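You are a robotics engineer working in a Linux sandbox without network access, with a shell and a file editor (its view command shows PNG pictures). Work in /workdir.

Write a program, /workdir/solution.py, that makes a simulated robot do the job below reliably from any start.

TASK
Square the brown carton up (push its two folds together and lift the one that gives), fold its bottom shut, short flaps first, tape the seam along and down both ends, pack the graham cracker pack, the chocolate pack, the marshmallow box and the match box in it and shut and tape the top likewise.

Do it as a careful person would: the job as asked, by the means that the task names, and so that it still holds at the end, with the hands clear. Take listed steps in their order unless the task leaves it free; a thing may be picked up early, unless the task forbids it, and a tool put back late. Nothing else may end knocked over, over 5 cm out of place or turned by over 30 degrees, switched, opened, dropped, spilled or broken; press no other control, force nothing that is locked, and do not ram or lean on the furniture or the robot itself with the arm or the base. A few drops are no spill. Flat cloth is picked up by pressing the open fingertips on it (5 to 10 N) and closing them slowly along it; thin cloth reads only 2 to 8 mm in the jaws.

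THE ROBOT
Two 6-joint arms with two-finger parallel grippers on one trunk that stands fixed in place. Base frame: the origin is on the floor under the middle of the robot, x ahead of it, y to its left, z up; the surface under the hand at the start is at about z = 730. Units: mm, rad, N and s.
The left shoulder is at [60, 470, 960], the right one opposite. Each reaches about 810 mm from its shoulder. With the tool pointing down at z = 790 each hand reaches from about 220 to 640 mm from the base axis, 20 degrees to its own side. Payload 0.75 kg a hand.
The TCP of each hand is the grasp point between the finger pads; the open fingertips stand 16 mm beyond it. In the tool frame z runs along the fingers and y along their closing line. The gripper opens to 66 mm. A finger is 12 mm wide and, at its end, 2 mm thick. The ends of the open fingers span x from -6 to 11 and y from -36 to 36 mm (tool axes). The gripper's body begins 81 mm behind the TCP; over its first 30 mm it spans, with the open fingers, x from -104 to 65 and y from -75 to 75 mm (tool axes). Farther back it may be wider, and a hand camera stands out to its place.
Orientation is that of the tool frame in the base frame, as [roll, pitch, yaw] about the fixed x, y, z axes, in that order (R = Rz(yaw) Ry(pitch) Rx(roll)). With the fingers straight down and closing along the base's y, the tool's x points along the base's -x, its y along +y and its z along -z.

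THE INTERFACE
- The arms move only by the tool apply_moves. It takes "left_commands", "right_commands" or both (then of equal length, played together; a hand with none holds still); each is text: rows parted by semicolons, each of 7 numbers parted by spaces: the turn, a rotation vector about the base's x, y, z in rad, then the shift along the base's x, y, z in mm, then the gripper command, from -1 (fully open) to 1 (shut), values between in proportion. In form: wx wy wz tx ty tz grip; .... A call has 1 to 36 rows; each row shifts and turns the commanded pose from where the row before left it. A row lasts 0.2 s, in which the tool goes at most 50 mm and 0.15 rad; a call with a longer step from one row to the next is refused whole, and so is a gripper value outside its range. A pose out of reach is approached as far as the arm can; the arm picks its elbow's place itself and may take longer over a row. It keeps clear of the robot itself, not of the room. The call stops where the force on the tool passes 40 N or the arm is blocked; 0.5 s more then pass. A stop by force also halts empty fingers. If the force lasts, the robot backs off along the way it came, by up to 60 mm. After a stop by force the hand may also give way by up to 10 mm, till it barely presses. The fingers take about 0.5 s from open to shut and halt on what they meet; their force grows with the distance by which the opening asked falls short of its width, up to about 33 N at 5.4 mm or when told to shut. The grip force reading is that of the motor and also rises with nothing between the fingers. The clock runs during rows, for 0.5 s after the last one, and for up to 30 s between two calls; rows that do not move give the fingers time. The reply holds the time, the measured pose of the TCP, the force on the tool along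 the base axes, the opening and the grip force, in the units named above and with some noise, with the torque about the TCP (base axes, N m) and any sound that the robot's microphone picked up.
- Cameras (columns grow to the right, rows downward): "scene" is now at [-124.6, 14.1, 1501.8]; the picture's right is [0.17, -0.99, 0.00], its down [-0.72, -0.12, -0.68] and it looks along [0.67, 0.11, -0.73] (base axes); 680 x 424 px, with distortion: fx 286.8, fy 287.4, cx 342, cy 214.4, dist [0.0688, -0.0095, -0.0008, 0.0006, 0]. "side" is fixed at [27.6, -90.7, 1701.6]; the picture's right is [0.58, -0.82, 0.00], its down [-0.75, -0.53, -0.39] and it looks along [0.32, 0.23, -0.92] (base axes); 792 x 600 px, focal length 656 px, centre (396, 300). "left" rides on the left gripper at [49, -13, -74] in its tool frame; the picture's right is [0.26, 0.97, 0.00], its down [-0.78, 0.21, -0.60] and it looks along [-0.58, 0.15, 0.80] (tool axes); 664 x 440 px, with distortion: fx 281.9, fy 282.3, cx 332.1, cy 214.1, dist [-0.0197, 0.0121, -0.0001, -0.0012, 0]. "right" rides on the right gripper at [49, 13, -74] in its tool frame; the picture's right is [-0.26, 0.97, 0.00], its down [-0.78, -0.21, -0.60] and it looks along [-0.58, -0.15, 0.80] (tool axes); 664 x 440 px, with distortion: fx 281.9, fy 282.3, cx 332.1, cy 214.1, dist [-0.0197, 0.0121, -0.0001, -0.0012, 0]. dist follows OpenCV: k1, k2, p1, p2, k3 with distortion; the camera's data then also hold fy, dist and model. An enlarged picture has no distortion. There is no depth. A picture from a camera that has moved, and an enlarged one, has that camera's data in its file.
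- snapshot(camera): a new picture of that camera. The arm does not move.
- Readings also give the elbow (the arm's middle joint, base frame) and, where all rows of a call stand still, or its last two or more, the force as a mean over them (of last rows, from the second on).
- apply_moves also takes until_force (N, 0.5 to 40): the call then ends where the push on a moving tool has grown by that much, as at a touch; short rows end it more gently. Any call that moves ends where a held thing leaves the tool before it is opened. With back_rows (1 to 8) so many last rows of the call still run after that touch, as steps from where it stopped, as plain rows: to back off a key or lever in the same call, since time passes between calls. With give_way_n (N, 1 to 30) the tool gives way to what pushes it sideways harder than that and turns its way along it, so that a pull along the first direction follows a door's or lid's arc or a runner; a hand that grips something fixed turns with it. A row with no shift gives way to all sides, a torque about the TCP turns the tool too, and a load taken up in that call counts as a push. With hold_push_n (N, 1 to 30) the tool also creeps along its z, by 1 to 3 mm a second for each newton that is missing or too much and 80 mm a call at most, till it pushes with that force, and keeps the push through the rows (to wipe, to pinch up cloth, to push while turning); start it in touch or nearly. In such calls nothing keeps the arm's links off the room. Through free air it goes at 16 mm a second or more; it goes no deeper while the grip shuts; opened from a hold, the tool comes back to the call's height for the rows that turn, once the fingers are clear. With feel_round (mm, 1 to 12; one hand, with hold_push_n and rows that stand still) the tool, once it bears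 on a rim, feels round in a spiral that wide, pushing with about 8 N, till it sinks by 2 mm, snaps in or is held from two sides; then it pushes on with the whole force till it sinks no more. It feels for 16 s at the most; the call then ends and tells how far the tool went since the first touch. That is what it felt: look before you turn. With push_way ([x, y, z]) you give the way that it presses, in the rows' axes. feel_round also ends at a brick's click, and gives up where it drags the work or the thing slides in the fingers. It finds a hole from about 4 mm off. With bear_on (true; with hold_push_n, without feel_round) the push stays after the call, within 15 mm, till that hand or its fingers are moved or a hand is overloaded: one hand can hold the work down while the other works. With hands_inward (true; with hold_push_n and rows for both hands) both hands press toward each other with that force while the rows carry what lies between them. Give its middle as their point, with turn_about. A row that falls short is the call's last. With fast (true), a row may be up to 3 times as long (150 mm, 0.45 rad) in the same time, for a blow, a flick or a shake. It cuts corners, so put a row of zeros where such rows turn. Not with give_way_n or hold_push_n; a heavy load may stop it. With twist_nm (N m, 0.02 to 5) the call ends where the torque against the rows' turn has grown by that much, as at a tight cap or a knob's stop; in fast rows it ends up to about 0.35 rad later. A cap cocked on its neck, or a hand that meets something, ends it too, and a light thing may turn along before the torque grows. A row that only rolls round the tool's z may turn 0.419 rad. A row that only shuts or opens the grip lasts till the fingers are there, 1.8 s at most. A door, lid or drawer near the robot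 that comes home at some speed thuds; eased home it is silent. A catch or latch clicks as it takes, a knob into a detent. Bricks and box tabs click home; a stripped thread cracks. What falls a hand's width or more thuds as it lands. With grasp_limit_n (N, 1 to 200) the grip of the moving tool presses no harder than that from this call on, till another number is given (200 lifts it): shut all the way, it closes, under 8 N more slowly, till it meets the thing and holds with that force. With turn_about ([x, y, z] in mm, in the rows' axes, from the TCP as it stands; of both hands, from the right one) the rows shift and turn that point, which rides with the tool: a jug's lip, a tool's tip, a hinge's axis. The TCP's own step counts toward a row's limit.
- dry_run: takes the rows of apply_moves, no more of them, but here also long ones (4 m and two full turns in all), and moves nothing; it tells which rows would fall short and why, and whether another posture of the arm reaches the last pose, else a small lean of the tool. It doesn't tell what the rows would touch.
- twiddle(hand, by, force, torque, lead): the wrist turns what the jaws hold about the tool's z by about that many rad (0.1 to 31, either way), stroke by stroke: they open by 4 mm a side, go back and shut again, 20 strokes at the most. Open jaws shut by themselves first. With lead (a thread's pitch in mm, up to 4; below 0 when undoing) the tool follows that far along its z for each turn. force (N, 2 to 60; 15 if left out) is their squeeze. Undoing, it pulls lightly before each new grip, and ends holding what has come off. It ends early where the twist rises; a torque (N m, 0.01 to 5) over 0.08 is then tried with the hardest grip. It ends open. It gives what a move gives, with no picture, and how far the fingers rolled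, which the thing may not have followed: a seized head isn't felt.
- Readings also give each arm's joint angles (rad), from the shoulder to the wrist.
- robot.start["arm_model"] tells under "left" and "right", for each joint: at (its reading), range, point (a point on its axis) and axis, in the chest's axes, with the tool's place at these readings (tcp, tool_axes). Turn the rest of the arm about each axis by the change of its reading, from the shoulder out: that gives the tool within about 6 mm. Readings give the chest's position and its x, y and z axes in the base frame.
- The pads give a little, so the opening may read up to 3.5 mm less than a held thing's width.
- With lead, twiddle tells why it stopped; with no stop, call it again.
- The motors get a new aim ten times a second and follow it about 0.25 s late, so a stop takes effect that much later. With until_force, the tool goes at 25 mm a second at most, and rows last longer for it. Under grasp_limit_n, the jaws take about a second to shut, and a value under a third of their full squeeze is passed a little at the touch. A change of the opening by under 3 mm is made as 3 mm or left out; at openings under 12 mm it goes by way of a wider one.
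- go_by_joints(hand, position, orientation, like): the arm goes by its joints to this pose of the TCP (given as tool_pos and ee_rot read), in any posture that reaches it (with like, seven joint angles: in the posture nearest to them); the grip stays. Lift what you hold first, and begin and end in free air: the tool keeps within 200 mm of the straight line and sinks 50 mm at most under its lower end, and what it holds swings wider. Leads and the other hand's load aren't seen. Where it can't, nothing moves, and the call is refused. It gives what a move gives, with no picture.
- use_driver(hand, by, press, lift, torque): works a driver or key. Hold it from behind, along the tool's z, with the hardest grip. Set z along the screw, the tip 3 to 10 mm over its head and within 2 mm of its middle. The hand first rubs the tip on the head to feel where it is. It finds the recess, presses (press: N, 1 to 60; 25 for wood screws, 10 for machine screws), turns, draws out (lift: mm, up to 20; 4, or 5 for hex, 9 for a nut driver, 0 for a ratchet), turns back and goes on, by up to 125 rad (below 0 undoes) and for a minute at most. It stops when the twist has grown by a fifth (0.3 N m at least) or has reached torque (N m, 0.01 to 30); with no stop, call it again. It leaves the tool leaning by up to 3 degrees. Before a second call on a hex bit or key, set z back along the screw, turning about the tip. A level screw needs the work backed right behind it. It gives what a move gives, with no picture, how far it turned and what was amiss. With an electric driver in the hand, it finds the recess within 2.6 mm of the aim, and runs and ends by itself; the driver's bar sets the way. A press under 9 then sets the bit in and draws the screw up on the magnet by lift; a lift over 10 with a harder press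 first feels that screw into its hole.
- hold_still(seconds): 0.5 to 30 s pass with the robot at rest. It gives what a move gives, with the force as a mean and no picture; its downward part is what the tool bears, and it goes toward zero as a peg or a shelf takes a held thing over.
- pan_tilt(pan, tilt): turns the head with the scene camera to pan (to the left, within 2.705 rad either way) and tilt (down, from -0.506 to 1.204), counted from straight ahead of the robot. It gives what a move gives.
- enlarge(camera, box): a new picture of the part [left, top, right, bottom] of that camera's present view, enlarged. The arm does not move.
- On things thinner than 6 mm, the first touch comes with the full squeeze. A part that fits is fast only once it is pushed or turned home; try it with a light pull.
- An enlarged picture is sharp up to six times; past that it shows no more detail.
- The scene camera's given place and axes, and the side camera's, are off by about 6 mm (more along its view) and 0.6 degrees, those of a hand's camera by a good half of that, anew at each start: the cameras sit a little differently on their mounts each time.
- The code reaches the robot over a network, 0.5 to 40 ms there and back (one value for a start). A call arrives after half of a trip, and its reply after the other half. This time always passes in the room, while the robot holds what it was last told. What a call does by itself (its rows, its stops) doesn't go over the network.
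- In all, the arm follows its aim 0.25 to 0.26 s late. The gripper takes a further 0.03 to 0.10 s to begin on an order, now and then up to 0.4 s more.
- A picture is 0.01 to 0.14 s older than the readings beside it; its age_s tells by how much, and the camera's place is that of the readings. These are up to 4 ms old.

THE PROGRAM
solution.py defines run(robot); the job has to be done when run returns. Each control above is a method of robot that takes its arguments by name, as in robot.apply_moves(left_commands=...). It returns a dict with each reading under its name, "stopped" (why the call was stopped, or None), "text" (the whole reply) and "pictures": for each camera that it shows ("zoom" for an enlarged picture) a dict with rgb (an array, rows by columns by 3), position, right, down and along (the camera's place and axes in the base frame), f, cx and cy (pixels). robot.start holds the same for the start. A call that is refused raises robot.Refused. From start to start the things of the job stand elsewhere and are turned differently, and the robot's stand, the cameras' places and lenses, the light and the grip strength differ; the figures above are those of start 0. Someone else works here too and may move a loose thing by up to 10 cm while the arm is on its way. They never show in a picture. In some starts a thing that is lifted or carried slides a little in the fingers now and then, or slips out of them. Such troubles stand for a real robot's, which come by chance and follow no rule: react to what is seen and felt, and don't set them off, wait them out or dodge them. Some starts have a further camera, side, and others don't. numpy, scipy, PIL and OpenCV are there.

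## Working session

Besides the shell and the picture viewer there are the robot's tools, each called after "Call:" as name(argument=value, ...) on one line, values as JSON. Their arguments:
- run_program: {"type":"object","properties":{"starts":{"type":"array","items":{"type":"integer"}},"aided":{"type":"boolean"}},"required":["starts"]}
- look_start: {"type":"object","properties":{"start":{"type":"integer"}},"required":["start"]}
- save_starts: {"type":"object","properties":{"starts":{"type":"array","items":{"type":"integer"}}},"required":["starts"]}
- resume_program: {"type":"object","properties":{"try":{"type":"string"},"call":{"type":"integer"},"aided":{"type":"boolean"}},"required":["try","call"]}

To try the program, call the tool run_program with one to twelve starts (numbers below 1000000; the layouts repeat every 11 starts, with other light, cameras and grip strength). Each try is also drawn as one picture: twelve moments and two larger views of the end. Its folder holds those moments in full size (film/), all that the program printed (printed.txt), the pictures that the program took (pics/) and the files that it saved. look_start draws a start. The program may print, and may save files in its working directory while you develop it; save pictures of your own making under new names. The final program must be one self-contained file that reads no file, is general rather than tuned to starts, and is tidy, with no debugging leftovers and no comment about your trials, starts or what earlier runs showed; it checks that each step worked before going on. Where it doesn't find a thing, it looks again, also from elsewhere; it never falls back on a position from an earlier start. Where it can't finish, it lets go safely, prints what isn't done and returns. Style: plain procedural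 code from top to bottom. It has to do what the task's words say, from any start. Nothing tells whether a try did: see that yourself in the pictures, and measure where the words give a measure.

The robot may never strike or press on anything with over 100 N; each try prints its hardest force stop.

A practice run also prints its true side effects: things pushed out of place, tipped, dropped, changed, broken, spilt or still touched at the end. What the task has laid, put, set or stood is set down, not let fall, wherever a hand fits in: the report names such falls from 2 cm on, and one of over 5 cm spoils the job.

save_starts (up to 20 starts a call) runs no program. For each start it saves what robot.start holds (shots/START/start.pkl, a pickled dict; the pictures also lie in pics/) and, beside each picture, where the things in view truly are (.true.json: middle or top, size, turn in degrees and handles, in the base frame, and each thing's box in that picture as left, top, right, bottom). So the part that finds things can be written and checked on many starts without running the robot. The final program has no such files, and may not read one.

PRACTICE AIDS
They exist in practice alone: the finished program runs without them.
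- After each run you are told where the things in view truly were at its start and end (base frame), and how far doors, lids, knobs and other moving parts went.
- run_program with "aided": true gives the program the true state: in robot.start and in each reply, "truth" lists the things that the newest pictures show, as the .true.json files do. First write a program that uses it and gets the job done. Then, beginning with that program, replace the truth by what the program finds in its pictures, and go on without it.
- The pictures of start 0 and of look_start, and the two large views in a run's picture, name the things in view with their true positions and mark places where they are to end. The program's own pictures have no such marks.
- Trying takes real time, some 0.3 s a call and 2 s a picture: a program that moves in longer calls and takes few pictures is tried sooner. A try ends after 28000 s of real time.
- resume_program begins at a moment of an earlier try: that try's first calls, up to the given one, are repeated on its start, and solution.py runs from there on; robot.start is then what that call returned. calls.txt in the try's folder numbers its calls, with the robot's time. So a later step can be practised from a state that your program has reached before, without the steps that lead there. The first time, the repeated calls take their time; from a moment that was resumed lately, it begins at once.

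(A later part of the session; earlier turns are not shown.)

Call:
run_program(starts=[61,27,56,64,65,66,67,68,69,70,71,72], aided=true)

```text
start 61: the program ran to its end; ended at 1419 s after 886 calls; force stops 0; side effects: none; picture: runs/105_start61/film.png
truly, at the start (base frame, mm): brown carton middle [388.0, 40.0, 732.0], turned -88.0 degrees; graham cracker pack middle [253.0, 255.0, 750.0], turned -87.0 degrees; brown carton inside top [344.0, 39.0, 813.0], turned -88.0 degrees; chocolate pack middle [344.0, 247.0, 743.0], turned -94.0 degrees; marshmallow box middle [470.0, 338.0, 751.0], turned -94.0 degrees; match box middle [576.0, 254.0, 743.0], turned 98.0 degrees; brown carton back wall middle [393.0, -120.0, 741.0], turned to 178.0 degrees (shut 90.0, open 0.0); brown carton back bottom flap middle [302.0, -122.0, 741.0], turned to 0.0 degrees (shut 90.0, open 0.0); brown carton front bottom flap middle [297.0, 38.0, 732.0], turned to 0.0 degrees (shut 90.0, open 0.0); brown carton left wall middle [387.0, 75.0, 738.0], turned to 2.0 degrees (shut 90.0, open 0.0); brown carton left bottom flap middle [300.0, 73.0, 738.0], turned to 0.0 degrees (shut 90.0, open 0.0); brown carton back top flap middle [484.0, -117.0, 741.0], turned to 0.0 degrees (shut 90.0, open 0.0); brown carton front top flap middle [480.0, 43.0, 732.0], turned to 0.0 degrees (shut 90.0, open 0.0); brown carton left top flap middle [475.0, 78.0, 738.0], turned to 0.0 degrees (shut 90.0, open 0.0); red tape gun middle [417.0, -351.0, 759.0], turned 33.0 degrees; leaflet middle [698.0, -171.0, 863.0], turned -89.0 degrees
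truly, at the end (base frame, mm): brown carton middle [413.0, -45.0, 782.0], turned -10.0 degrees; graham cracker pack middle [401.0, -128.0, 753.0], turned -100.0 degrees; chocolate pack middle [337.0, -103.0, 750.0], turned -101.0 degrees; marshmallow box middle [401.0, -128.0, 794.0], turned -100.0 degrees; match box middle [468.0, -140.0, 750.0], turned 79.0 degrees; red tape gun middle [416.0, -350.0, 759.0], turned 32.0 degrees; brown carton back wall middle [385.0, -206.0, 782.0], turned to 90.7 degrees (shut 90.0, open 0.0); brown carton back top flap middle [392.0, -166.0, 833.0], turned to 90.1 degrees (shut 90.0, open 0.0)
truly, parts that move: brown carton back wall turns from 90 (shut) to 0 (open) degrees: 178 at the start, 45 to 178 on the way, 90.7 at the end; brown carton back bottom flap turns from 90 (shut) to 0 (open) degrees: 0 at the start, -14.6 to 90.3 on the way, 90 at the end; brown carton front bottom flap turns from 90 (shut) to 0 (open) degrees: 0 at the start, 0 to 90.3 on the way, 90 at the end; brown carton left wall turns from 90 (shut) to 0 (open) degrees: 2 at the start, 2 to 135 on the way, 89.3 at the end; brown carton left bottom flap turns from 90 (shut) to 0 (open) degrees: 0 at the start, 0 to 144.3 on the way, 89.7 at the end; brown carton back top flap turns from 90 (shut) to 0 (open) degrees: 0 at the start, -91.2 to 90.3 on the way, 90.1 at the end; brown carton front top flap turns from 90 (shut) to 0 (open) degrees: 0 at the start, -92.1 to 90.3 on the way, 90.3 at the end; brown carton left top flap turns from 90 (shut) to 0 (open) degrees: 0 at the start, 0 to 143.1 on the way, 90 at the end
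Trying again, as the fingers missed their grip.

start 27: the program ran to its end; ended at 1460 s after 886 calls; force stops 0; side effects: none; picture: runs/105_start27/film.png
truly, at the start (base frame, mm): brown carton middle [420.0, 32.0, 732.0], turned -80.0 degrees; graham cracker pack middle [233.0, 279.0, 750.0], turned -79.0 degrees; brown carton inside top [376.0, 24.0, 813.0], turned -80.0 degrees; chocolate pack middle [334.0, 307.0, 743.0], turned -88.0 degrees; marshmallow box middle [490.0, 386.0, 751.0], turned -136.0 degrees; match box middle [454.0, 224.0, 743.0], turned 7.0 degrees; brown carton front bottom flap middle [330.0, 15.0, 732.0], turned to 0.0 degrees (shut 90.0, open 0.0); brown carton left bottom flap middle [328.0, 51.0, 738.0], turned to 0.0 degrees (shut 90.0, open 0.0); brown carton left wall middle [414.0, 66.0, 738.0], turned to 2.0 degrees (shut 90.0, open 0.0); brown carton back bottom flap middle [359.0, -142.0, 741.0], turned to 0.0 degrees (shut 90.0, open 0.0); brown carton back wall middle [449.0, -125.0, 741.0], turned to 178.0 degrees (shut 90.0, open 0.0); brown carton left top flap middle [500.0, 82.0, 738.0], turned to 0.0 degrees (shut 90.0, open 0.0); brown carton front top flap middle [510.0, 49.0, 732.0], turned to 0.0 degrees (shut 90.0, open 0.0); brown carton back top flap middle [539.0, -109.0, 741.0], turned to 0.0 degrees (shut 90.0, open 0.0); red tape gun middle [438.0, -366.0, 759.0], turned 33.0 degrees; leaflet middle [742.0, -72.0, 863.0], turned -95.0 degrees
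truly, at the end (base frame, mm): brown carton middle [420.0, -33.0, 782.0], turned -11.0 degrees; graham cracker pack middle [406.0, -117.0, 753.0], turned -100.0 degrees; chocolate pack middle [341.0, -98.0, 750.0], turned -100.0 degrees; marshmallow box middle [405.0, -118.0, 794.0], turned -100.0 degrees; match box middle [476.0, -124.0, 750.0], turned -101.0 degrees; red tape gun middle [440.0, -366.0, 759.0], turned 33.0 degrees; brown carton back wall middle [390.0, -194.0, 782.0], turned to 90.6 degrees (shut 90.0, open 0.0); brown carton back top flap middle [398.0, -154.0, 833.0], turned to 90.3 degrees (shut 90.0, open 0.0)
truly, parts that move: brown carton front bottom flap turns from 90 (shut) to 0 (open) degrees: 0 at the start, -0.1 to 90.3 on the way, 90 at the end; brown carton left bottom flap turns from 90 (shut) to 0 (open) degrees: 0 at the start, 0 to 144.4 on the way, 89.7 at the end; brown carton left wall turns from 90 (shut) to 0 (open) degrees: 2 at the start, 2 to 135 on the way, 89.4 at the end; brown carton back bottom flap turns from 90 (shut) to 0 (open) degrees: 0 at the start, -14.1 to 90.3 on the way, 90 at the end; brown carton back wall turns from 90 (shut) to 0 (open) degrees: 178 at the start, 45 to 178 on the way, 90.6 at the end; brown carton left top flap turns from 90 (shut) to 0 (open) degrees: 0 at the start, 0 to 142.9 on the way, 90 at the end; brown carton front top flap turns from 90 (shut) to 0 (open) degrees: 0 at the start, -91.2 to 90.3 on the way, 90.3 at the end; brown carton back top flap turns from 90 (shut) to 0 (open) degrees: 0 at the start, -89.5 to 90.3 on the way, 90.3 at the end

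start 56: the program ran to its end; ended at 1470 s after 895 calls; force stops 0; side effects: none; picture: runs/105_start56/film.png
truly, at the start (base frame, mm): brown carton middle [377.0, 23.0, 732.0], turned -57.0 degrees; graham cracker pack middle [358.0, 307.0, 750.0], turned 100.0 degrees; brown carton inside top [339.0, -1.0, 813.0], turned -57.0 degrees; chocolate pack middle [549.0, 248.0, 743.0], turned -86.0 degrees; marshmallow box middle [448.0, 300.0, 751.0], turned -83.0 degrees; match box middle [658.0, 205.0, 743.0], turned 140.0 degrees; brown carton left bottom flap middle [284.0, 5.0, 738.0], turned to 0.0 degrees (shut 90.0, open 0.0); brown carton front bottom flap middle [300.0, -26.0, 732.0], turned to 0.0 degrees (shut 90.0, open 0.0); brown carton left wall middle [358.0, 53.0, 738.0], turned to 2.0 degrees (shut 90.0, open 0.0); brown carton back bottom flap middle [387.0, -161.0, 741.0], turned to 0.0 degrees (shut 90.0, open 0.0); brown carton left top flap middle [431.0, 100.0, 738.0], turned to 0.0 degrees (shut 90.0, open 0.0); brown carton back wall middle [463.0, -111.0, 741.0], turned to 178.0 degrees (shut 90.0, open 0.0); brown carton front top flap middle [453.0, 73.0, 732.0], turned to 0.0 degrees (shut 90.0, open 0.0); brown carton back top flap middle [540.0, -62.0, 741.0], turned to 0.0 degrees (shut 90.0, open 0.0)
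truly, at the end (base frame, mm): brown carton middle [414.0, -33.0, 782.0], turned -12.0 degrees; graham cracker pack middle [397.0, -116.0, 753.0], turned 79.0 degrees; brown carton inside top [398.0, -113.0, 738.0], turned -12.0 degrees; chocolate pack middle [332.0, -92.0, 750.0], turned -100.0 degrees; marshmallow box middle [399.0, -116.0, 794.0], turned -102.0 degrees; match box middle [469.0, -124.0, 750.0], turned 78.0 degrees; red tape gun middle [408.0, -369.0, 759.0], turned 14.0 degrees; brown carton back wall middle [382.0, -194.0, 782.0], turned to 90.3 degrees (shut 90.0, open 0.0)
truly, parts that move: brown carton left bottom flap turns from 90 (shut) to 0 (open) degrees: 0 at the start, 0 to 143.3 on the way, 89.7 at the end; brown carton front bottom flap turns from 90 (shut) to 0 (open) degrees: 0 at the start, 0 to 90.3 on the way, 90 at the end; brown carton left wall turns from 90 (shut) to 0 (open) degrees: 2 at the start, 2 to 135 on the way, 89.7 at the end; brown carton back bottom flap turns from 90 (shut) to 0 (open) degrees: 0 at the start, -14.9 to 90.3 on the way, 90 at the end; brown carton left top flap turns from 90 (shut) to 0 (open) degrees: 0 at the start, 0 to 142.6 on the way, 90 at the end; brown carton back wall turns from 90 (shut) to 0 (open) degrees: 178 at the start, 45 to 178 on the way, 90.3 at the end; brown carton front top flap turns from 90 (shut) to 0 (open) degrees: 0 at the start, -92.4 to 90.3 on the way, 90.2 at the end; brown carton back top flap turns from 90 (shut) to 0 (open) degrees: 0 at the start, -95.3 to 90.3 on the way, 90.3 at the end

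start 64: the program ran to its end; ended at 1413 s after 866 calls; force stops 0; side effects: none; picture: runs/105_start64/film.png
truly, at the start (base frame, mm): brown carton middle [338.0, 14.0, 732.0], turned -93.0 degrees; graham cracker pack middle [296.0, 313.0, 750.0], turned 79.0 degrees; brown carton inside top [294.0, 17.0, 813.0], turned -93.0 degrees; chocolate pack middle [377.0, 244.0, 743.0], turned -89.0 degrees; marshmallow box middle [545.0, 270.0, 751.0], turned -63.0 degrees; match box middle [540.0, 73.0, 743.0], turned 76.0 degrees; brown carton left wall middle [340.0, 49.0, 738.0], turned to 2.0 degrees (shut 90.0, open 0.0); brown carton back wall middle [329.0, -146.0, 741.0], turned to 178.0 degrees (shut 90.0, open 0.0); brown carton front top flap middle [430.0, 9.0, 732.0], turned to 0.0 degrees (shut 90.0, open 0.0); brown carton left top flap middle [428.0, 44.0, 738.0], turned to 0.0 degrees (shut 90.0, open 0.0); brown carton back top flap middle [420.0, -151.0, 741.0], turned to 0.0 degrees (shut 90.0, open 0.0); brown carton left bottom flap middle [253.0, 54.0, 738.0], turned to 0.0 degrees (shut 90.0, open 0.0); brown carton front bottom flap middle [247.0, 19.0, 732.0], turned to 0.0 degrees (shut 90.0, open 0.0); brown carton back bottom flap middle [238.0, -140.0, 741.0], turned to 0.0 degrees (shut 90.0, open 0.0); leaflet middle [708.0, -164.0, 863.0], turned -90.0 degrees
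truly, at the end (base frame, mm): brown carton middle [413.0, -41.0, 782.0], turned -11.0 degrees; graham cracker pack middle [401.0, -124.0, 753.0], turned 79.0 degrees; chocolate pack middle [336.0, -102.0, 750.0], turned -103.0 degrees; marshmallow box middle [402.0, -116.0, 794.0], turned -101.0 degrees; match box middle [471.0, -128.0, 750.0], turned -102.0 degrees; red tape gun middle [510.0, -467.0, 759.0], turned 8.0 degrees; brown carton back wall middle [383.0, -202.0, 782.0], turned to 90.4 degrees (shut 90.0, open 0.0); brown carton back top flap middle [391.0, -162.0, 833.0], turned to 90.3 degrees (shut 90.0, open 0.0)
truly, parts that move: brown carton left wall turns from 90 (shut) to 0 (open) degrees: 2 at the start, 2 to 135 on the way, 89.6 at the end; brown carton back wall turns from 90 (shut) to 0 (open) degrees: 178 at the start, 45 to 178 on the way, 90.4 at the end; brown carton front top flap turns from 90 (shut) to 0 (open) degrees: 0 at the start, -93 to 90.3 on the way, 90.3 at the end; brown carton left top flap turns from 90 (shut) to 0 (open) degrees: 0 at the start, 0 to 142.8 on the way, 90 at the end; brown carton back top flap turns from 90 (shut) to 0 (open) degrees: 0 at the start, -90.1 to 90.3 on the way, 90.3 at the end; brown carton left bottom flap turns from 90 (shut) to 0 (open) degrees: 0 at the start, 0 to 144 on the way, 89.7 at the end; brown carton front bottom flap turns from 90 (shut) to 0 (open) degrees: 0 at the start, 0 to 90.3 on the way, 90 at the end; brown carton back bottom flap turns from 90 (shut) to 0 (open) degrees: 0 at the start, -14.7 to 90.3 on the way, 90 at the end

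start 65: the program ran to its end; ended at 437 s after 294 calls; force stops 0; side effects: none; picture: runs/105_start65/film.png
truly, at the start (base frame, mm): brown carton middle [460.0, 10.0, 732.0], turned -90.0 degrees; graham cracker pack middle [320.0, 268.0, 750.0], turned 77.0 degrees; brown carton inside top [415.0, 10.0, 813.0], turned -90.0 degrees; chocolate pack middle [426.0, 298.0, 743.0], turned 97.0 degrees; marshmallow box middle [516.0, 245.0, 751.0], turned -89.0 degrees; match box middle [670.0, 260.0, 743.0], turned 36.0 degrees; brown carton left bottom flap middle [373.0, 45.0, 738.0], turned to 0.0 degrees (shut 90.0, open 0.0); brown carton front bottom flap middle [369.0, 10.0, 732.0], turned to 0.0 degrees (shut 90.0, open 0.0); brown carton back bottom flap middle [369.0, -150.0, 741.0], turned to 0.0 degrees (shut 90.0, open 0.0); brown carton left wall middle [460.0, 45.0, 738.0], turned to 2.0 degrees (shut 90.0, open 0.0); brown carton back wall middle [460.0, -150.0, 741.0], turned to 178.0 degrees (shut 90.0, open 0.0); brown carton left top flap middle [547.0, 45.0, 738.0], turned to 0.0 degrees (shut 90.0, open 0.0); brown carton front top flap middle [551.0, 10.0, 732.0], turned to 0.0 degrees (shut 90.0, open 0.0); brown carton back top flap middle [551.0, -150.0, 741.0], turned to 0.0 degrees (shut 90.0, open 0.0)
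truly, at the end (base frame, mm): brown carton middle [384.0, -40.0, 732.0], turned -90.0 degrees; graham cracker pack middle [320.0, 268.0, 750.0], turned 77.0 degrees; brown carton inside top [339.0, -40.0, 813.0], turned -90.0 degrees; chocolate pack middle [426.0, 298.0, 743.0], turned 97.0 degrees; marshmallow box middle [516.0, 245.0, 751.0], turned -89.0 degrees; match box middle [604.0, 363.0, 743.0], turned -1.0 degrees; red tape gun middle [468.0, -460.0, 759.0], turned 54.0 degrees; brown carton right bottom flap middle [297.0, -154.0, 814.0], turned to -0.0 degrees (shut 90.0, open 0.0)
truly, parts that move: brown carton left bottom flap turns from 90 (shut) to 0 (open) degrees: 0 at the start, 0 to 0 on the way, 0 at the end; brown carton front bottom flap turns from 90 (shut) to 0 (open) degrees: 0 at the start, 0 to 0 on the way, 0 at the end; brown carton back bottom flap turns from 90 (shut) to 0 (open) degrees: 0 at the start, 0 to 0 on the way, 0 at the end; brown carton left wall turns from 90 (shut) to 0 (open) degrees: 2 at the start, 2 to 135 on the way, 92.5 at the end; brown carton back wall turns from 90 (shut) to 0 (open) degrees: 178 at the start, 45 to 178 on the way, 87.5 at the end; brown carton left top flap turns from 90 (shut) to 0 (open) degrees: 0 at the start, 0 to 0 on the way, 0 at the end; brown carton front top flap turns from 90 (shut) to 0 (open) degrees: 0 at the start, 0 to 0 on the way, 0 at the end; brown carton back top flap turns from 90 (shut) to 0 (open) degrees: 0 at the start, 0 to 0 on the way, 0 at the end
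Trying again, as the fingers missed their grip.
Trying again, as the fingers came down on something.
Trying again, as the carton is not where it was.
Trying again, as a pose is out of reach.
Trying again, as a pose is out of reach.

start 66: the program ran to its end; ended at 593 s after 365 calls; force stops 0; side effects: campfire box back bottom is still touched; campfire box front bottom is still touched; picture: runs/105_start66/film.png
truly, at the start (base frame, mm): graham cracker pack middle [295.0, 337.0, 750.0], turned -72.0 degrees; brown carton inside top [340.0, -26.0, 813.0], turned -94.0 degrees; chocolate pack middle [383.0, 172.0, 743.0], turned -79.0 degrees; marshmallow box middle [476.0, 308.0, 751.0], turned -150.0 degrees; match box middle [539.0, 140.0, 743.0], turned 140.0 degrees; brown carton front bottom flap middle [293.0, -23.0, 732.0], turned to 0.0 degrees (shut 90.0, open 0.0); brown carton left wall middle [386.0, 6.0, 738.0], turned to 2.0 degrees (shut 90.0, open 0.0); brown carton left bottom flap middle [299.0, 12.0, 738.0], turned to 0.0 degrees (shut 90.0, open 0.0); brown carton back wall middle [373.0, -188.0, 741.0], turned to 178.0 degrees (shut 90.0, open 0.0); brown carton back bottom flap middle [282.0, -182.0, 741.0], turned to 0.0 degrees (shut 90.0, open 0.0); brown carton front top flap middle [475.0, -35.0, 732.0], turned to 0.0 degrees (shut 90.0, open 0.0); brown carton left top flap middle [474.0, 0.0, 738.0], turned to 0.0 degrees (shut 90.0, open 0.0); brown carton back top flap middle [464.0, -195.0, 741.0], turned to 0.0 degrees (shut 90.0, open 0.0); leaflet middle [728.0, -8.0, 863.0], turned -90.0 degrees
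truly, at the end (base frame, mm): brown carton middle [376.0, -55.0, 861.0], turned 168.0 degrees; graham cracker pack middle [295.0, 337.0, 750.0], turned -72.0 degrees; brown carton inside top [358.0, -135.0, 906.0], turned 168.0 degrees; chocolate pack middle [400.0, 406.0, 743.0], turned -90.0 degrees; marshmallow box middle [476.0, 308.0, 751.0], turned -150.0 degrees; match box middle [543.0, 204.0, 743.0], turned -180.0 degrees; brown carton right bottom flap middle [284.0, -119.0, 908.0], turned to 89.7 degrees (shut 90.0, open 0.0); brown carton front bottom flap middle [367.0, -95.0, 913.0], turned to 88.9 degrees (shut 90.0, open 0.0); brown carton back bottom flap middle [350.0, -175.0, 913.0], turned to 89.0 degrees (shut 90.0, open 0.0); brown carton right wall middle [244.0, -111.0, 861.0], turned to 89.8 degrees (shut 90.0, open 0.0); brown carton back wall middle [341.0, -215.0, 861.0], turned to 90.2 degrees (shut 90.0, open 0.0); brown carton left bottom flap middle [433.0, -151.0, 908.0], turned to 89.7 degrees (shut 90.0, open 0.0); brown carton right top flap middle [244.0, -110.0, 774.0], turned to -0.0 degrees (shut 90.0, open 0.0); brown carton left wall middle [473.0, -160.0, 861.0], turned to 89.8 degrees (shut 90.0, open 0.0); brown carton front top flap middle [376.0, -53.0, 770.0], turned to -2.7 degrees (shut 90.0, open 0.0); brown carton back top flap middle [342.0, -212.0, 770.0], turned to 4.9 degrees (shut 90.0, open 0.0)
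truly, parts that move: brown carton front bottom flap turns from 90 (shut) to 0 (open) degrees: 0 at the start, 0 to 90.3 on the way, 88.9 at the end; brown carton left wall turns from 90 (shut) to 0 (open) degrees: 2 at the start, 2 to 135 on the way, 89.8 at the end; brown carton left bottom flap turns from 90 (shut) to 0 (open) degrees: 0 at the start, 0 to 144 on the way, 89.7 at the end; brown carton back wall turns from 90 (shut) to 0 (open) degrees: 178 at the start, 45 to 178 on the way, 90.2 at the end; brown carton back bottom flap turns from 90 (shut) to 0 (open) degrees: 0 at the start, -14.7 to 90.3 on the way, 89 at the end; brown carton front top flap turns from 90 (shut) to 0 (open) degrees: 0 at the start, -3.8 to 1.9 on the way, -2.7 at the end; brown carton left top flap turns from 90 (shut) to 0 (open) degrees: 0 at the start, 0 to 0 on the way, 0 at the end; brown carton back top flap turns from 90 (shut) to 0 (open) degrees: 0 at the start, -2 to 5.2 on the way, 4.9 at the end
Taping again, as the tape gun slipped.
Taping again, as the tape gun is not in sight.
Taping again, as the tape gun is not in sight.
Taping again, as the tape gun is not in sight.
Taping again, as the tape gun is not in sight.
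Taping again, as the tape gun is not in sight.
Taping again, as the tape gun is not in sight.

start 67: the program ran to its end; ended at 1456 s after 912 calls; force stops 0; side effects: none; picture: runs/105_start67/film.png
truly, at the start (base frame, mm): brown carton middle [377.0, 23.0, 732.0], turned -57.0 degrees; graham cracker pack middle [358.0, 307.0, 750.0], turned 100.0 degrees; brown carton inside top [339.0, -1.0, 813.0], turned -57.0 degrees; chocolate pack middle [549.0, 248.0, 743.0], turned -86.0 degrees; marshmallow box middle [448.0, 300.0, 751.0], turned -83.0 degrees; match box middle [658.0, 205.0, 743.0], turned 140.0 degrees; brown carton left bottom flap middle [284.0, 5.0, 738.0], turned to 0.0 degrees (shut 90.0, open 0.0); brown carton front bottom flap middle [300.0, -26.0, 732.0], turned to 0.0 degrees (shut 90.0, open 0.0); brown carton left wall middle [358.0, 53.0, 738.0], turned to 2.0 degrees (shut 90.0, open 0.0); brown carton back bottom flap middle [387.0, -161.0, 741.0], turned to 0.0 degrees (shut 90.0, open 0.0); brown carton back wall middle [463.0, -111.0, 741.0], turned to 178.0 degrees (shut 90.0, open 0.0); brown carton left top flap middle [431.0, 100.0, 738.0], turned to 0.0 degrees (shut 90.0, open 0.0); brown carton front top flap middle [453.0, 73.0, 732.0], turned to 0.0 degrees (shut 90.0, open 0.0); brown carton right bottom flap middle [409.0, -188.0, 735.0], turned to -0.0 degrees (shut 90.0, open 0.0); brown carton right wall middle [483.0, -141.0, 735.0], turned to 2.0 degrees (shut 90.0, open 0.0); brown carton back top flap middle [540.0, -62.0, 741.0], turned to 0.0 degrees (shut 90.0, open 0.0)
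truly, at the end (base frame, mm): graham cracker pack middle [398.0, -125.0, 753.0], turned 80.0 degrees; brown carton inside top [396.0, -124.0, 738.0], turned -11.0 degrees; chocolate pack middle [331.0, -112.0, 750.0], turned -101.0 degrees; marshmallow box middle [397.0, -128.0, 794.0], turned -101.0 degrees; match box middle [467.0, -135.0, 750.0], turned 80.0 degrees; red tape gun middle [407.0, -371.0, 759.0], turned 14.0 degrees; brown carton back wall middle [382.0, -205.0, 782.0], turned to 90.8 degrees (shut 90.0, open 0.0); brown carton back top flap middle [390.0, -165.0, 833.0], turned to 90.3 degrees (shut 90.0, open 0.0)
truly, parts that move: brown carton left bottom flap turns from 90 (shut) to 0 (open) degrees: 0 at the start, 0 to 143.3 on the way, 89.7 at the end; brown carton front bottom flap turns from 90 (shut) to 0 (open) degrees: 0 at the start, 0 to 90.3 on the way, 90 at the end; brown carton left wall turns from 90 (shut) to 0 (open) degrees: 2 at the start, 2 to 135 on the way, 89.2 at the end; brown carton back bottom flap turns from 90 (shut) to 0 (open) degrees: 0 at the start, -13.5 to 90.3 on the way, 90 at the end; brown carton back wall turns from 90 (shut) to 0 (open) degrees: 178 at the start, 45 to 178 on the way, 90.8 at the end; brown carton left top flap turns from 90 (shut) to 0 (open) degrees: 0 at the start, 0 to 142.5 on the way, 90 at the end; brown carton front top flap turns from 90 (shut) to 0 (open) degrees: 0 at the start, -92.3 to 90.3 on the way, 90.3 at the end; brown carton right bottom flap turns from 90 (shut) to 0 (open) degrees: -0 at the start, -0 to 143.6 on the way, 89.7 at the end

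start 68: the program ran to its end; ended at 1591 s after 1011 calls; force stops 0; side effects: none; picture: runs/105_start68/film.png
truly, at the start (base frame, mm): brown carton middle [439.0, -80.0, 732.0], turned -119.0 degrees; graham cracker pack middle [489.0, 311.0, 750.0], turned 13.0 degrees; brown carton inside top [400.0, -59.0, 813.0], turned -119.0 degrees; chocolate pack middle [403.0, 165.0, 743.0], turned -96.0 degrees; marshmallow box middle [642.0, 262.0, 751.0], turned 76.0 degrees; match box middle [525.0, 90.0, 743.0], turned -6.0 degrees; brown carton back bottom flap middle [283.0, -177.0, 741.0], turned to 0.0 degrees (shut 90.0, open 0.0); brown carton back wall middle [363.0, -221.0, 741.0], turned to 178.0 degrees (shut 90.0, open 0.0); brown carton front bottom flap middle [359.0, -36.0, 732.0], turned to 0.0 degrees (shut 90.0, open 0.0); brown carton right bottom flap middle [269.0, -210.0, 735.0], turned to -0.0 degrees (shut 90.0, open 0.0); brown carton left bottom flap middle [379.0, -7.0, 738.0], turned to 0.0 degrees (shut 90.0, open 0.0); brown carton left wall middle [456.0, -49.0, 738.0], turned to 2.0 degrees (shut 90.0, open 0.0); brown carton back top flap middle [443.0, -264.0, 741.0], turned to 0.0 degrees (shut 90.0, open 0.0); brown carton front top flap middle [519.0, -124.0, 732.0], turned to 0.0 degrees (shut 90.0, open 0.0); brown carton left top flap middle [533.0, -91.0, 738.0], turned to 0.0 degrees (shut 90.0, open 0.0); red tape gun middle [464.0, -404.0, 759.0], turned 14.0 degrees
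truly, at the end (base frame, mm): brown carton middle [415.0, -43.0, 782.0], turned -11.0 degrees; graham cracker pack middle [405.0, -119.0, 753.0], turned -102.0 degrees; brown carton inside top [400.0, -123.0, 738.0], turned -11.0 degrees; chocolate pack middle [334.0, -118.0, 750.0], turned -100.0 degrees; marshmallow box middle [404.0, -116.0, 794.0], turned -101.0 degrees; match box middle [475.0, -131.0, 750.0], turned -102.0 degrees; red tape gun middle [462.0, -403.0, 759.0], turned 16.0 degrees; brown carton back wall middle [386.0, -204.0, 782.0], turned to 90.7 degrees (shut 90.0, open 0.0); brown carton back top flap middle [394.0, -164.0, 833.0], turned to 90.3 degrees (shut 90.0, open 0.0)
truly, parts that move: brown carton back bottom flap turns from 90 (shut) to 0 (open) degrees: 0 at the start, -13.8 to 90.3 on the way, 90 at the end; brown carton back wall turns from 90 (shut) to 0 (open) degrees: 178 at the start, 45 to 178 on the way, 90.7 at the end; brown carton front bottom flap turns from 90 (shut) to 0 (open) degrees: 0 at the start, -0.1 to 90.3 on the way, 90 at the end; brown carton right bottom flap turns from 90 (shut) to 0 (open) degrees: -0 at the start, -0 to 143 on the way, 89.7 at the end; brown carton left bottom flap turns from 90 (shut) to 0 (open) degrees: 0 at the start, 0 to 143.3 on the way, 89.7 at the end; brown carton left wall turns from 90 (shut) to 0 (open) degrees: 2 at the start, 2 to 135 on the way, 89.3 at the end; brown carton back top flap turns from 90 (shut) to 0 (open) degrees: 0 at the start, -92.2 to 90.3 on the way, 90.3 at the end; brown carton front top flap turns from 90 (shut) to 0 (open) degrees: 0 at the start, -89.3 to 90.3 on the way, 90.3 at the end

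start 69: the program ran to its end; ended at 1491 s after 970 calls; force stops 0; side effects: none; picture: runs/105_start69/film.png
truly, at the start (base frame, mm): brown carton middle [389.0, -9.0, 732.0], turned -66.0 degrees; graham cracker pack middle [323.0, 296.0, 750.0], turned -99.0 degrees; brown carton inside top [348.0, -27.0, 813.0], turned -66.0 degrees; chocolate pack middle [413.0, 215.0, 743.0], turned -90.0 degrees; marshmallow box middle [534.0, 270.0, 751.0], turned -111.0 degrees; match box middle [585.0, 124.0, 743.0], turned 83.0 degrees; brown carton left bottom flap middle [295.0, -12.0, 738.0], turned to 0.0 degrees (shut 90.0, open 0.0); brown carton front bottom flap middle [305.0, -46.0, 732.0], turned to 0.0 degrees (shut 90.0, open 0.0); brown carton back bottom flap middle [371.0, -192.0, 741.0], turned to 0.0 degrees (shut 90.0, open 0.0); brown carton left wall middle [374.0, 23.0, 738.0], turned to 2.0 degrees (shut 90.0, open 0.0); brown carton back wall middle [454.0, -155.0, 741.0], turned to 178.0 degrees (shut 90.0, open 0.0); brown carton left top flap middle [454.0, 59.0, 738.0], turned to 0.0 degrees (shut 90.0, open 0.0); brown carton front top flap middle [472.0, 29.0, 732.0], turned to 0.0 degrees (shut 90.0, open 0.0); brown carton back top flap middle [538.0, -117.0, 741.0], turned to 0.0 degrees (shut 90.0, open 0.0)
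truly, at the end (base frame, mm): brown carton middle [428.0, -39.0, 782.0], turned -12.0 degrees; graham cracker pack middle [411.0, -121.0, 753.0], turned -101.0 degrees; brown carton inside top [411.0, -119.0, 738.0], turned -12.0 degrees; chocolate pack middle [344.0, -110.0, 750.0], turned -103.0 degrees; marshmallow box middle [415.0, -119.0, 794.0], turned -102.0 degrees; match box middle [481.0, -138.0, 750.0], turned 79.0 degrees; brown carton back wall middle [397.0, -200.0, 782.0], turned to 91.2 degrees (shut 90.0, open 0.0); brown carton back top flap middle [406.0, -160.0, 833.0], turned to 90.3 degrees (shut 90.0, open 0.0)
truly, parts that move: brown carton left bottom flap turns from 90 (shut) to 0 (open) degrees: 0 at the start, 0 to 144.1 on the way, 89.7 at the end; brown carton front bottom flap turns from 90 (shut) to 0 (open) degrees: 0 at the start, -0.4 to 90.3 on the way, 90 at the end; brown carton back bottom flap turns from 90 (shut) to 0 (open) degrees: 0 at the start, -15 to 90.3 on the way, 90 at the end; brown carton left wall turns from 90 (shut) to 0 (open) degrees: 2 at the start, 2 to 135 on the way, 88.8 at the end; brown carton back wall turns from 90 (shut) to 0 (open) degrees: 178 at the start, 45 to 178 on the way, 91.2 at the end; brown carton left top flap turns from 90 (shut) to 0 (open) degrees: 0 at the start, 0 to 143.1 on the way, 90 at the end; brown carton front top flap turns from 90 (shut) to 0 (open) degrees: 0 at the start, -89.6 to 90.3 on the way, 90.3 at the end; brown carton back top flap turns from 90 (shut) to 0 (open) degrees: 0 at the start, -92.9 to 90.3 on the way, 90.3 at the end

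start 70: the program ran to its end; ended at 1484 s after 926 calls; force stops 0; side effects: none; picture: runs/105_start70/film.png
truly, at the start (base frame, mm): brown carton middle [400.0, -4.0, 732.0], turned -88.0 degrees; graham cracker pack middle [306.0, 280.0, 750.0], turned -117.0 degrees; brown carton inside top [355.0, -5.0, 813.0], turned -88.0 degrees; chocolate pack middle [407.0, 206.0, 743.0], turned -97.0 degrees; marshmallow box middle [530.0, 290.0, 751.0], turned 20.0 degrees; match box middle [576.0, 170.0, 743.0], turned 37.0 degrees; brown carton back bottom flap middle [315.0, -167.0, 741.0], turned to 0.0 degrees (shut 90.0, open 0.0); brown carton back wall middle [406.0, -163.0, 741.0], turned to 178.0 degrees (shut 90.0, open 0.0); brown carton front bottom flap middle [309.0, -7.0, 732.0], turned to 0.0 degrees (shut 90.0, open 0.0); brown carton left bottom flap middle [311.0, 28.0, 738.0], turned to 0.0 degrees (shut 90.0, open 0.0); brown carton left wall middle [399.0, 31.0, 738.0], turned to 2.0 degrees (shut 90.0, open 0.0); brown carton back top flap middle [498.0, -160.0, 741.0], turned to 0.0 degrees (shut 90.0, open 0.0); brown carton front top flap middle [491.0, 0.0, 732.0], turned to 0.0 degrees (shut 90.0, open 0.0); brown carton left top flap middle [486.0, 35.0, 738.0], turned to 0.0 degrees (shut 90.0, open 0.0)
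truly, at the end (base frame, mm): brown carton middle [410.0, -41.0, 782.0], turned -10.0 degrees; graham cracker pack middle [397.0, -124.0, 753.0], turned -99.0 degrees; brown carton inside top [396.0, -122.0, 738.0], turned -10.0 degrees; chocolate pack middle [330.0, -114.0, 750.0], turned -102.0 degrees; marshmallow box middle [400.0, -117.0, 794.0], turned -101.0 degrees; match box middle [468.0, -126.0, 750.0], turned -100.0 degrees; red tape gun middle [536.0, -439.0, 759.0], turned -2.0 degrees; brown carton back wall middle [384.0, -203.0, 782.0], turned to 91.1 degrees (shut 90.0, open 0.0); brown carton back top flap middle [391.0, -163.0, 833.0], turned to 90.3 degrees (shut 90.0, open 0.0)
truly, parts that move: brown carton back bottom flap turns from 90 (shut) to 0 (open) degrees: 0 at the start, -13.4 to 90.3 on the way, 90 at the end; brown carton back wall turns from 90 (shut) to 0 (open) degrees: 178 at the start, 45 to 178 on the way, 91.1 at the end; brown carton front bottom flap turns from 90 (shut) to 0 (open) degrees: 0 at the start, 0 to 90.3 on the way, 90 at the end; brown carton left bottom flap turns from 90 (shut) to 0 (open) degrees: 0 at the start, 0 to 143.9 on the way, 89.7 at the end; brown carton left wall turns from 90 (shut) to 0 (open) degrees: 2 at the start, 2 to 135 on the way, 88.9 at the end; brown carton back top flap turns from 90 (shut) to 0 (open) degrees: 0 at the start, -93.1 to 90.3 on the way, 90.3 at the end; brown carton front top flap turns from 90 (shut) to 0 (open) degrees: 0 at the start, -89.7 to 90.3 on the way, 90.3 at the end; brown carton left top flap turns from 90 (shut) to 0 (open) degrees: 0 at the start, 0 to 143.2 on the way, 90 at the end

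start 71: the program ran to its end; ended at 1426 s after 864 calls; force stops 0; side effects: none; picture: runs/105_start71/film.png
truly, at the start (base frame, mm): brown carton middle [420.0, 32.0, 732.0], turned -80.0 degrees; graham cracker pack middle [233.0, 279.0, 750.0], turned -79.0 degrees; brown carton inside top [376.0, 24.0, 813.0], turned -80.0 degrees; chocolate pack middle [334.0, 307.0, 743.0], turned -88.0 degrees; marshmallow box middle [490.0, 386.0, 751.0], turned -136.0 degrees; match box middle [454.0, 224.0, 743.0], turned 7.0 degrees; brown carton front bottom flap middle [330.0, 15.0, 732.0], turned to 0.0 degrees (shut 90.0, open 0.0); brown carton left bottom flap middle [328.0, 51.0, 738.0], turned to 0.0 degrees (shut 90.0, open 0.0); brown carton left wall middle [414.0, 66.0, 738.0], turned to 2.0 degrees (shut 90.0, open 0.0); brown carton back bottom flap middle [359.0, -142.0, 741.0], turned to 0.0 degrees (shut 90.0, open 0.0); brown carton back wall middle [449.0, -125.0, 741.0], turned to 178.0 degrees (shut 90.0, open 0.0); brown carton left top flap middle [500.0, 82.0, 738.0], turned to 0.0 degrees (shut 90.0, open 0.0); brown carton front top flap middle [510.0, 49.0, 732.0], turned to 0.0 degrees (shut 90.0, open 0.0); brown carton back top flap middle [539.0, -109.0, 741.0], turned to 0.0 degrees (shut 90.0, open 0.0); red tape gun middle [438.0, -366.0, 759.0], turned 33.0 degrees; leaflet middle [742.0, -72.0, 863.0], turned -95.0 degrees
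truly, at the end (base frame, mm): brown carton middle [422.0, -31.0, 782.0], turned -11.0 degrees; graham cracker pack middle [407.0, -107.0, 753.0], turned -101.0 degrees; brown carton inside top [405.0, -111.0, 738.0], turned -11.0 degrees; chocolate pack middle [338.0, -98.0, 750.0], turned -102.0 degrees; marshmallow box middle [406.0, -117.0, 794.0], turned -100.0 degrees; match box middle [475.0, -120.0, 750.0], turned -103.0 degrees; red tape gun middle [440.0, -365.0, 759.0], turned 33.0 degrees; brown carton back wall middle [392.0, -192.0, 782.0], turned to 91.2 degrees (shut 90.0, open 0.0); brown carton back top flap middle [400.0, -152.0, 833.0], turned to 90.3 degrees (shut 90.0, open 0.0)
truly, parts that move: brown carton front bottom flap turns from 90 (shut) to 0 (open) degrees: 0 at the start, -0.6 to 90.3 on the way, 90 at the end; brown carton left bottom flap turns from 90 (shut) to 0 (open) degrees: 0 at the start, 0 to 144.2 on the way, 89.7 at the end; brown carton left wall turns from 90 (shut) to 0 (open) degrees: 2 at the start, 2 to 135 on the way, 88.8 at the end; brown carton back bottom flap turns from 90 (shut) to 0 (open) degrees: 0 at the start, -15.1 to 90.3 on the way, 90 at the end; brown carton back wall turns from 90 (shut) to 0 (open) degrees: 178 at the start, 45 to 178 on the way, 91.2 at the end; brown carton left top flap turns from 90 (shut) to 0 (open) degrees: 0 at the start, 0 to 142.9 on the way, 90 at the end; brown carton front top flap turns from 90 (shut) to 0 (open) degrees: 0 at the start, -90.6 to 90.3 on the way, 90.2 at the end; brown carton back top flap turns from 90 (shut) to 0 (open) degrees: 0 at the start, -90.1 to 90.3 on the way, 90.3 at the end

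start 72: the program ran to its end; ended at 1385 s after 854 calls; force stops 0; side effects: none; picture: runs/105_start72/film.png
truly, at the start (base frame, mm): brown carton middle [388.0, 40.0, 732.0], turned -88.0 degrees; graham cracker pack middle [253.0, 255.0, 750.0], turned -87.0 degrees; brown carton inside top [344.0, 39.0, 813.0], turned -88.0 degrees; chocolate pack middle [344.0, 247.0, 743.0], turned -94.0 degrees; marshmallow box middle [470.0, 338.0, 751.0], turned -94.0 degrees; match box middle [576.0, 254.0, 743.0], turned 98.0 degrees; brown carton left bottom flap middle [300.0, 73.0, 738.0], turned to 0.0 degrees (shut 90.0, open 0.0); brown carton front bottom flap middle [297.0, 38.0, 732.0], turned to 0.0 degrees (shut 90.0, open 0.0); brown carton left wall middle [387.0, 75.0, 738.0], turned to 2.0 degrees (shut 90.0, open 0.0); brown carton back bottom flap middle [302.0, -122.0, 741.0], turned to 0.0 degrees (shut 90.0, open 0.0); brown carton back wall middle [393.0, -120.0, 741.0], turned to 178.0 degrees (shut 90.0, open 0.0); brown carton left top flap middle [475.0, 78.0, 738.0], turned to 0.0 degrees (shut 90.0, open 0.0); brown carton front top flap middle [480.0, 43.0, 732.0], turned to 0.0 degrees (shut 90.0, open 0.0); brown carton back top flap middle [484.0, -117.0, 741.0], turned to 0.0 degrees (shut 90.0, open 0.0); red tape gun middle [417.0, -351.0, 759.0], turned 33.0 degrees
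truly, at the end (base frame, mm): brown carton middle [419.0, -42.0, 782.0], turned -12.0 degrees; graham cracker pack middle [403.0, -130.0, 753.0], turned -102.0 degrees; chocolate pack middle [338.0, -103.0, 750.0], turned -102.0 degrees; marshmallow box middle [403.0, -129.0, 794.0], turned -102.0 degrees; match box middle [470.0, -143.0, 750.0], turned 75.0 degrees; red tape gun middle [416.0, -348.0, 759.0], turned 34.0 degrees; brown carton back wall middle [384.0, -202.0, 782.0], turned to 90.0 degrees (shut 90.0, open 0.0)
truly, parts that move: brown carton left bottom flap turns from 90 (shut) to 0 (open) degrees: 0 at the start, 0 to 144 on the way, 89.7 at the end; brown carton front bottom flap turns from 90 (shut) to 0 (open) degrees: 0 at the start, 0 to 90.3 on the way, 90 at the end; brown carton left wall turns from 90 (shut) to 0 (open) degrees: 2 at the start, 2 to 135 on the way, 90 at the end; brown carton back bottom flap turns from 90 (shut) to 0 (open) degrees: 0 at the start, -14.6 to 90.3 on the way, 90 at the end; brown carton back wall turns from 90 (shut) to 0 (open) degrees: 178 at the start, 45 to 178 on the way, 90 at the end; brown carton left top flap turns from 90 (shut) to 0 (open) degrees: 0 at the start, 0 to 143.4 on the way, 90 at the end; brown carton front top flap turns from 90 (shut) to 0 (open) degrees: 0 at the start, -90.1 to 90.3 on the way, 90.3 at the end; brown carton back top flap turns from 90 (shut) to 0 (open) degrees: 0 at the start, -91.6 to 90.3 on the way, 90.3 at the end
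```

```bash
cd /workdir; awk '/== make_room/,0' runs/105_start65/log.txt | cut -c1-260 | tail -42; echo; awk '/== tape_seam/,0' runs/105_start66/log.txt | cut -c1-260 | head -24
```

```text
   match box [658.7 299.5  41.9] ([658.0, 297.0, 743.0], 40.0, 0)
   locate left yellow [654.7 304.   40.7] [0.4 0.4 0.7] 135 [88.  1.  0.]
   locate left yellow [654.6 302.9  41. ] [0.4 0.4 0.4] 194 [84.  1.  0.]
   TROUBLE Trouble('the fingers came down on something') need:118 < take:860 < relay:991 < fetch:1006
   T trouble C[460, 10, 732] yaw-90 tilt0 lw=2
   locate scene yellow [658.8 299.6  41.9] [1.2 0.9 1.5] 125 [75.  1.  0.]
   match box [658.8 299.6  41.9] ([658.0, 297.0, 743.0], 40.0, 0)
   locate left yellow [655.1 304.4  40.7] [0.4 0.4 0.8] 136 [87.  1.  0.]
   locate left yellow [654.4 303.   40.8] [0.4 0.4 0.4] 192 [85.  1.  0.]
   took l tip[648.9 300.1 740. ] err[-0.3  1.7 -2. ] F[ 3. -2. -1.] gap46.5
   to [600. 370.   0.] grip [ 0.5  0.  -0.9]
   in hand 3.5 -0.2 [236, 236, 236, 236, 129, 236] ([659.0, 297.0, 816.0], 40.0, 0)
   locate scene yellow [604.6 364.9  -0.9] [1.2 0.6 1.2] 119 [75.  1.  0.]
   match box [604.6 364.9  -0.9] ([604.0, 363.0, 743.0], -1.0, 0)
   locate scene green [322.  268.3  76. ] [0.7 0.8 0.9] 134 [64.  4.  0.]
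   graham cracker pack [322.  268.3  76. ] ([320.0, 268.0, 750.0], 77.0, 0)
   locate scene pink [516.7 246.3  90.2] [0.7 0.7 1.1] 158 [92.  0.  0.]
   marshmallow box [516.7 246.3  90.2] ([516.0, 245.0, 751.0], -89.0, 0)
== insist(square) call 221 t 320.1
   flat [463.8 128.4 -90.4] [460. 125. -90.  -1.   0.]
   on it l tip[464.7  90.  739.1] err[ 1.2 -3.4  7.1] F[-8.  7. 10.] gap0.0 r tip[ 461.6 -196.   741.7] err[0.  0.6 7.7] F[-12.  -8.  19.] gap0.0
   dragged l tip[385.1  17.8 739.1] err[ 8.1 -1.9 11.1] F[ 7. -5.  3.] gap0.0 r tip[ 388.3 -269.5  742.8] err[11.3  3.7 11.6] F[7. 2. 5.] gap0.0
   flat [383.7  60.9 -88.7] [383.  56. -89.  -1.   0.]
   table l tip[386.3  80.3 730.4] err[ 3.1 -1.6  4.4] F[-5.  4.  7.] gap0.0 r tip[ 395.  -316.   743.9] err[ 3.  -1.   5.9] F[-12.  -9.  24.] gap65.5
   folds l tip[386.7  80.2 730.6] err[ 3.5 -1.7  4.6] F[-4.  6. 10.] gap0.0 r tip[ 394.1 -291.   752.8] err[ 2.8 -5.9 -1.1] F[-6. -9.  5.] gap66.1
   height 8.9 span 401.2
   24 l tip[391.4  79.3 730.8] err[7.9 8.4 4.8] F[0. 9. 4.] gap0.0 r tip[ 400.  -280.9  805.4] err[  6.5 -16.5  -1.2] F[ -1. -16.   2.] gap66.1
   span -6.3
   90 l tip[390.   82.9 731.3] err[6.7 6.  1.9] F[-0.  8. 10.] gap0.0 r tip[ 395.8 -127.9  908.2] err[ 5.2  3.1 18.1] F[-3. -3. 18.] gap64.4
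   135 l tip[382.7 254.5 946. ] err[ 3.3  2.6 -0. ] F[ 1. -1. -2.] gap0.0 r tip[391.1 -17.6 862.4] err[ 3.   0.8 10.2] F[-5. -9. 12.] gap65.5
   tube [378.7  86.9 -88.3  89.1] [1.9 6.8 0.6 2.4] 86 214 true [384.  75. -90.  -1.   0.]
   TROUBLE Trouble('the carton is not where it was') need:118 < find_tube:1037 < square:1126
   T trouble C[384, -40, 732] yaw-90 tilt0
   flat [ 685.8  -20.8 -179.2] [384.  75. -90.  -1.   0.]
   TROUBLE Trouble('a pose is out of reach') need:118 < travel:410 < drag:1055 < square:1109
   T trouble C[384, -40, 732] yaw-90 tilt0
   flat [ 685.8  -20.8 -179.2] [384.  75. -90.  -1.   0.]
   TROUBLE Trouble('a pose is out of reach') need:118 < travel:410 < drag:1055 < square:1109
   T trouble C[384, -40, 732] yaw-90 tilt0
   flat [ 685.7  -20.8 -179.2] [384.  75. -90.  -1.   0.]
FAILED Trouble('a pose is out of reach') need:118 < travel:410 < drag:1055 < square:1109 < insist:696 < <module>:1
   T failed C[384, -40, 732] yaw-90 tilt0

== tape_seam call 286 t 498.6
   locate scene red [ 467.2 -458.4   56.9] [0.5 0.5 0.4] 424 [93.  1.  0.]
   locate right red [ 472.4 -454.3   54.7] [0.4 0.4 0.2] 285 [79.  1.  1.]
   locate right red [ 472.1 -455.2   54.9] [0.4 0.3 0.1] 298 [83.  0.  1.]
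   took r tip[ 452.4 -513.5  746.3] err[0.2 1.1 1.3] F[ 3. -2.  0.] gap21.8
   gun [ 472.1 -455.2   54.9] ([462.0, -465.0, 759.0], 55.0, 0)
   STOP stopped in row 5 (right hand): the held thing left the tool; the commanded pose is now the measured one [[0.02, -0.07, 2.05, -1.53, -0.54, 0.38]]
   TROUBLE Trouble('the tape gun slipped') need:118 < lift_gun:1422 < lay_strip:1569
   T trouble C[375, -55, 861] yaw168 tilt90 rbf=90 fbf=90 bbf=90 lbf=90 lw=90 ftf=-3 btf=5
   TROUBLE Trouble('the tape gun is not in sight') find_gun:821 < take_gun:1412 < lay_strip:1566
   T trouble C[375, -55, 861] yaw168 tilt90 rbf=90 fbf=89 bbf=89 lbf=90 lw=90 ftf=-3 btf=5
   TROUBLE Trouble('the tape gun is not in sight') find_gun:821 < take_gun:1412 < lay_strip:1566
   T trouble C[375, -55, 861] yaw168 tilt90 rbf=90 fbf=89 bbf=89 lbf=90 lw=90 ftf=-3 btf=5
   TROUBLE Trouble('the tape gun is not in sight') find_gun:821 < take_gun:1412 < lay_strip:1566
   T trouble C[375, -55, 861] yaw168 tilt90 rbf=90 fbf=89 bbf=89 lbf=90 lw=90 ftf=-3 btf=5
   TROUBLE Trouble('the tape gun is not in sight') find_gun:821 < take_gun:1412 < lay_strip:1566
   T trouble C[376, -55, 861] yaw168 tilt90 rbf=90 fbf=89 bbf=89 lbf=90 lw=90 ftf=-3 btf=5
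   TROUBLE Trouble('the tape gun is not in sight') find_gun:821 < take_gun:1412 < lay_strip:1566
   T trouble C[376, -55, 861] yaw168 tilt90 rbf=90 fbf=89 bbf=89 lbf=90 lw=90 ftf=-3 btf=5
   TROUBLE Trouble('the tape gun is not in sight') find_gun:821 < take_gun:1412 < lay_strip:1566
   T trouble C[376, -55, 861] yaw168 tilt90 rbf=90 fbf=89 bbf=89 lbf=90 lw=90 ftf=-3 btf=5
FAILED Trouble('the tape does not take all along the seam') tape_seam:1598 < <module>:1
   T failed C[376, -55, 861] yaw168 tilt90 rbf=90 fbf=89 bbf=89 lbf=90 lw=90 ftf=-3 btf=5
```

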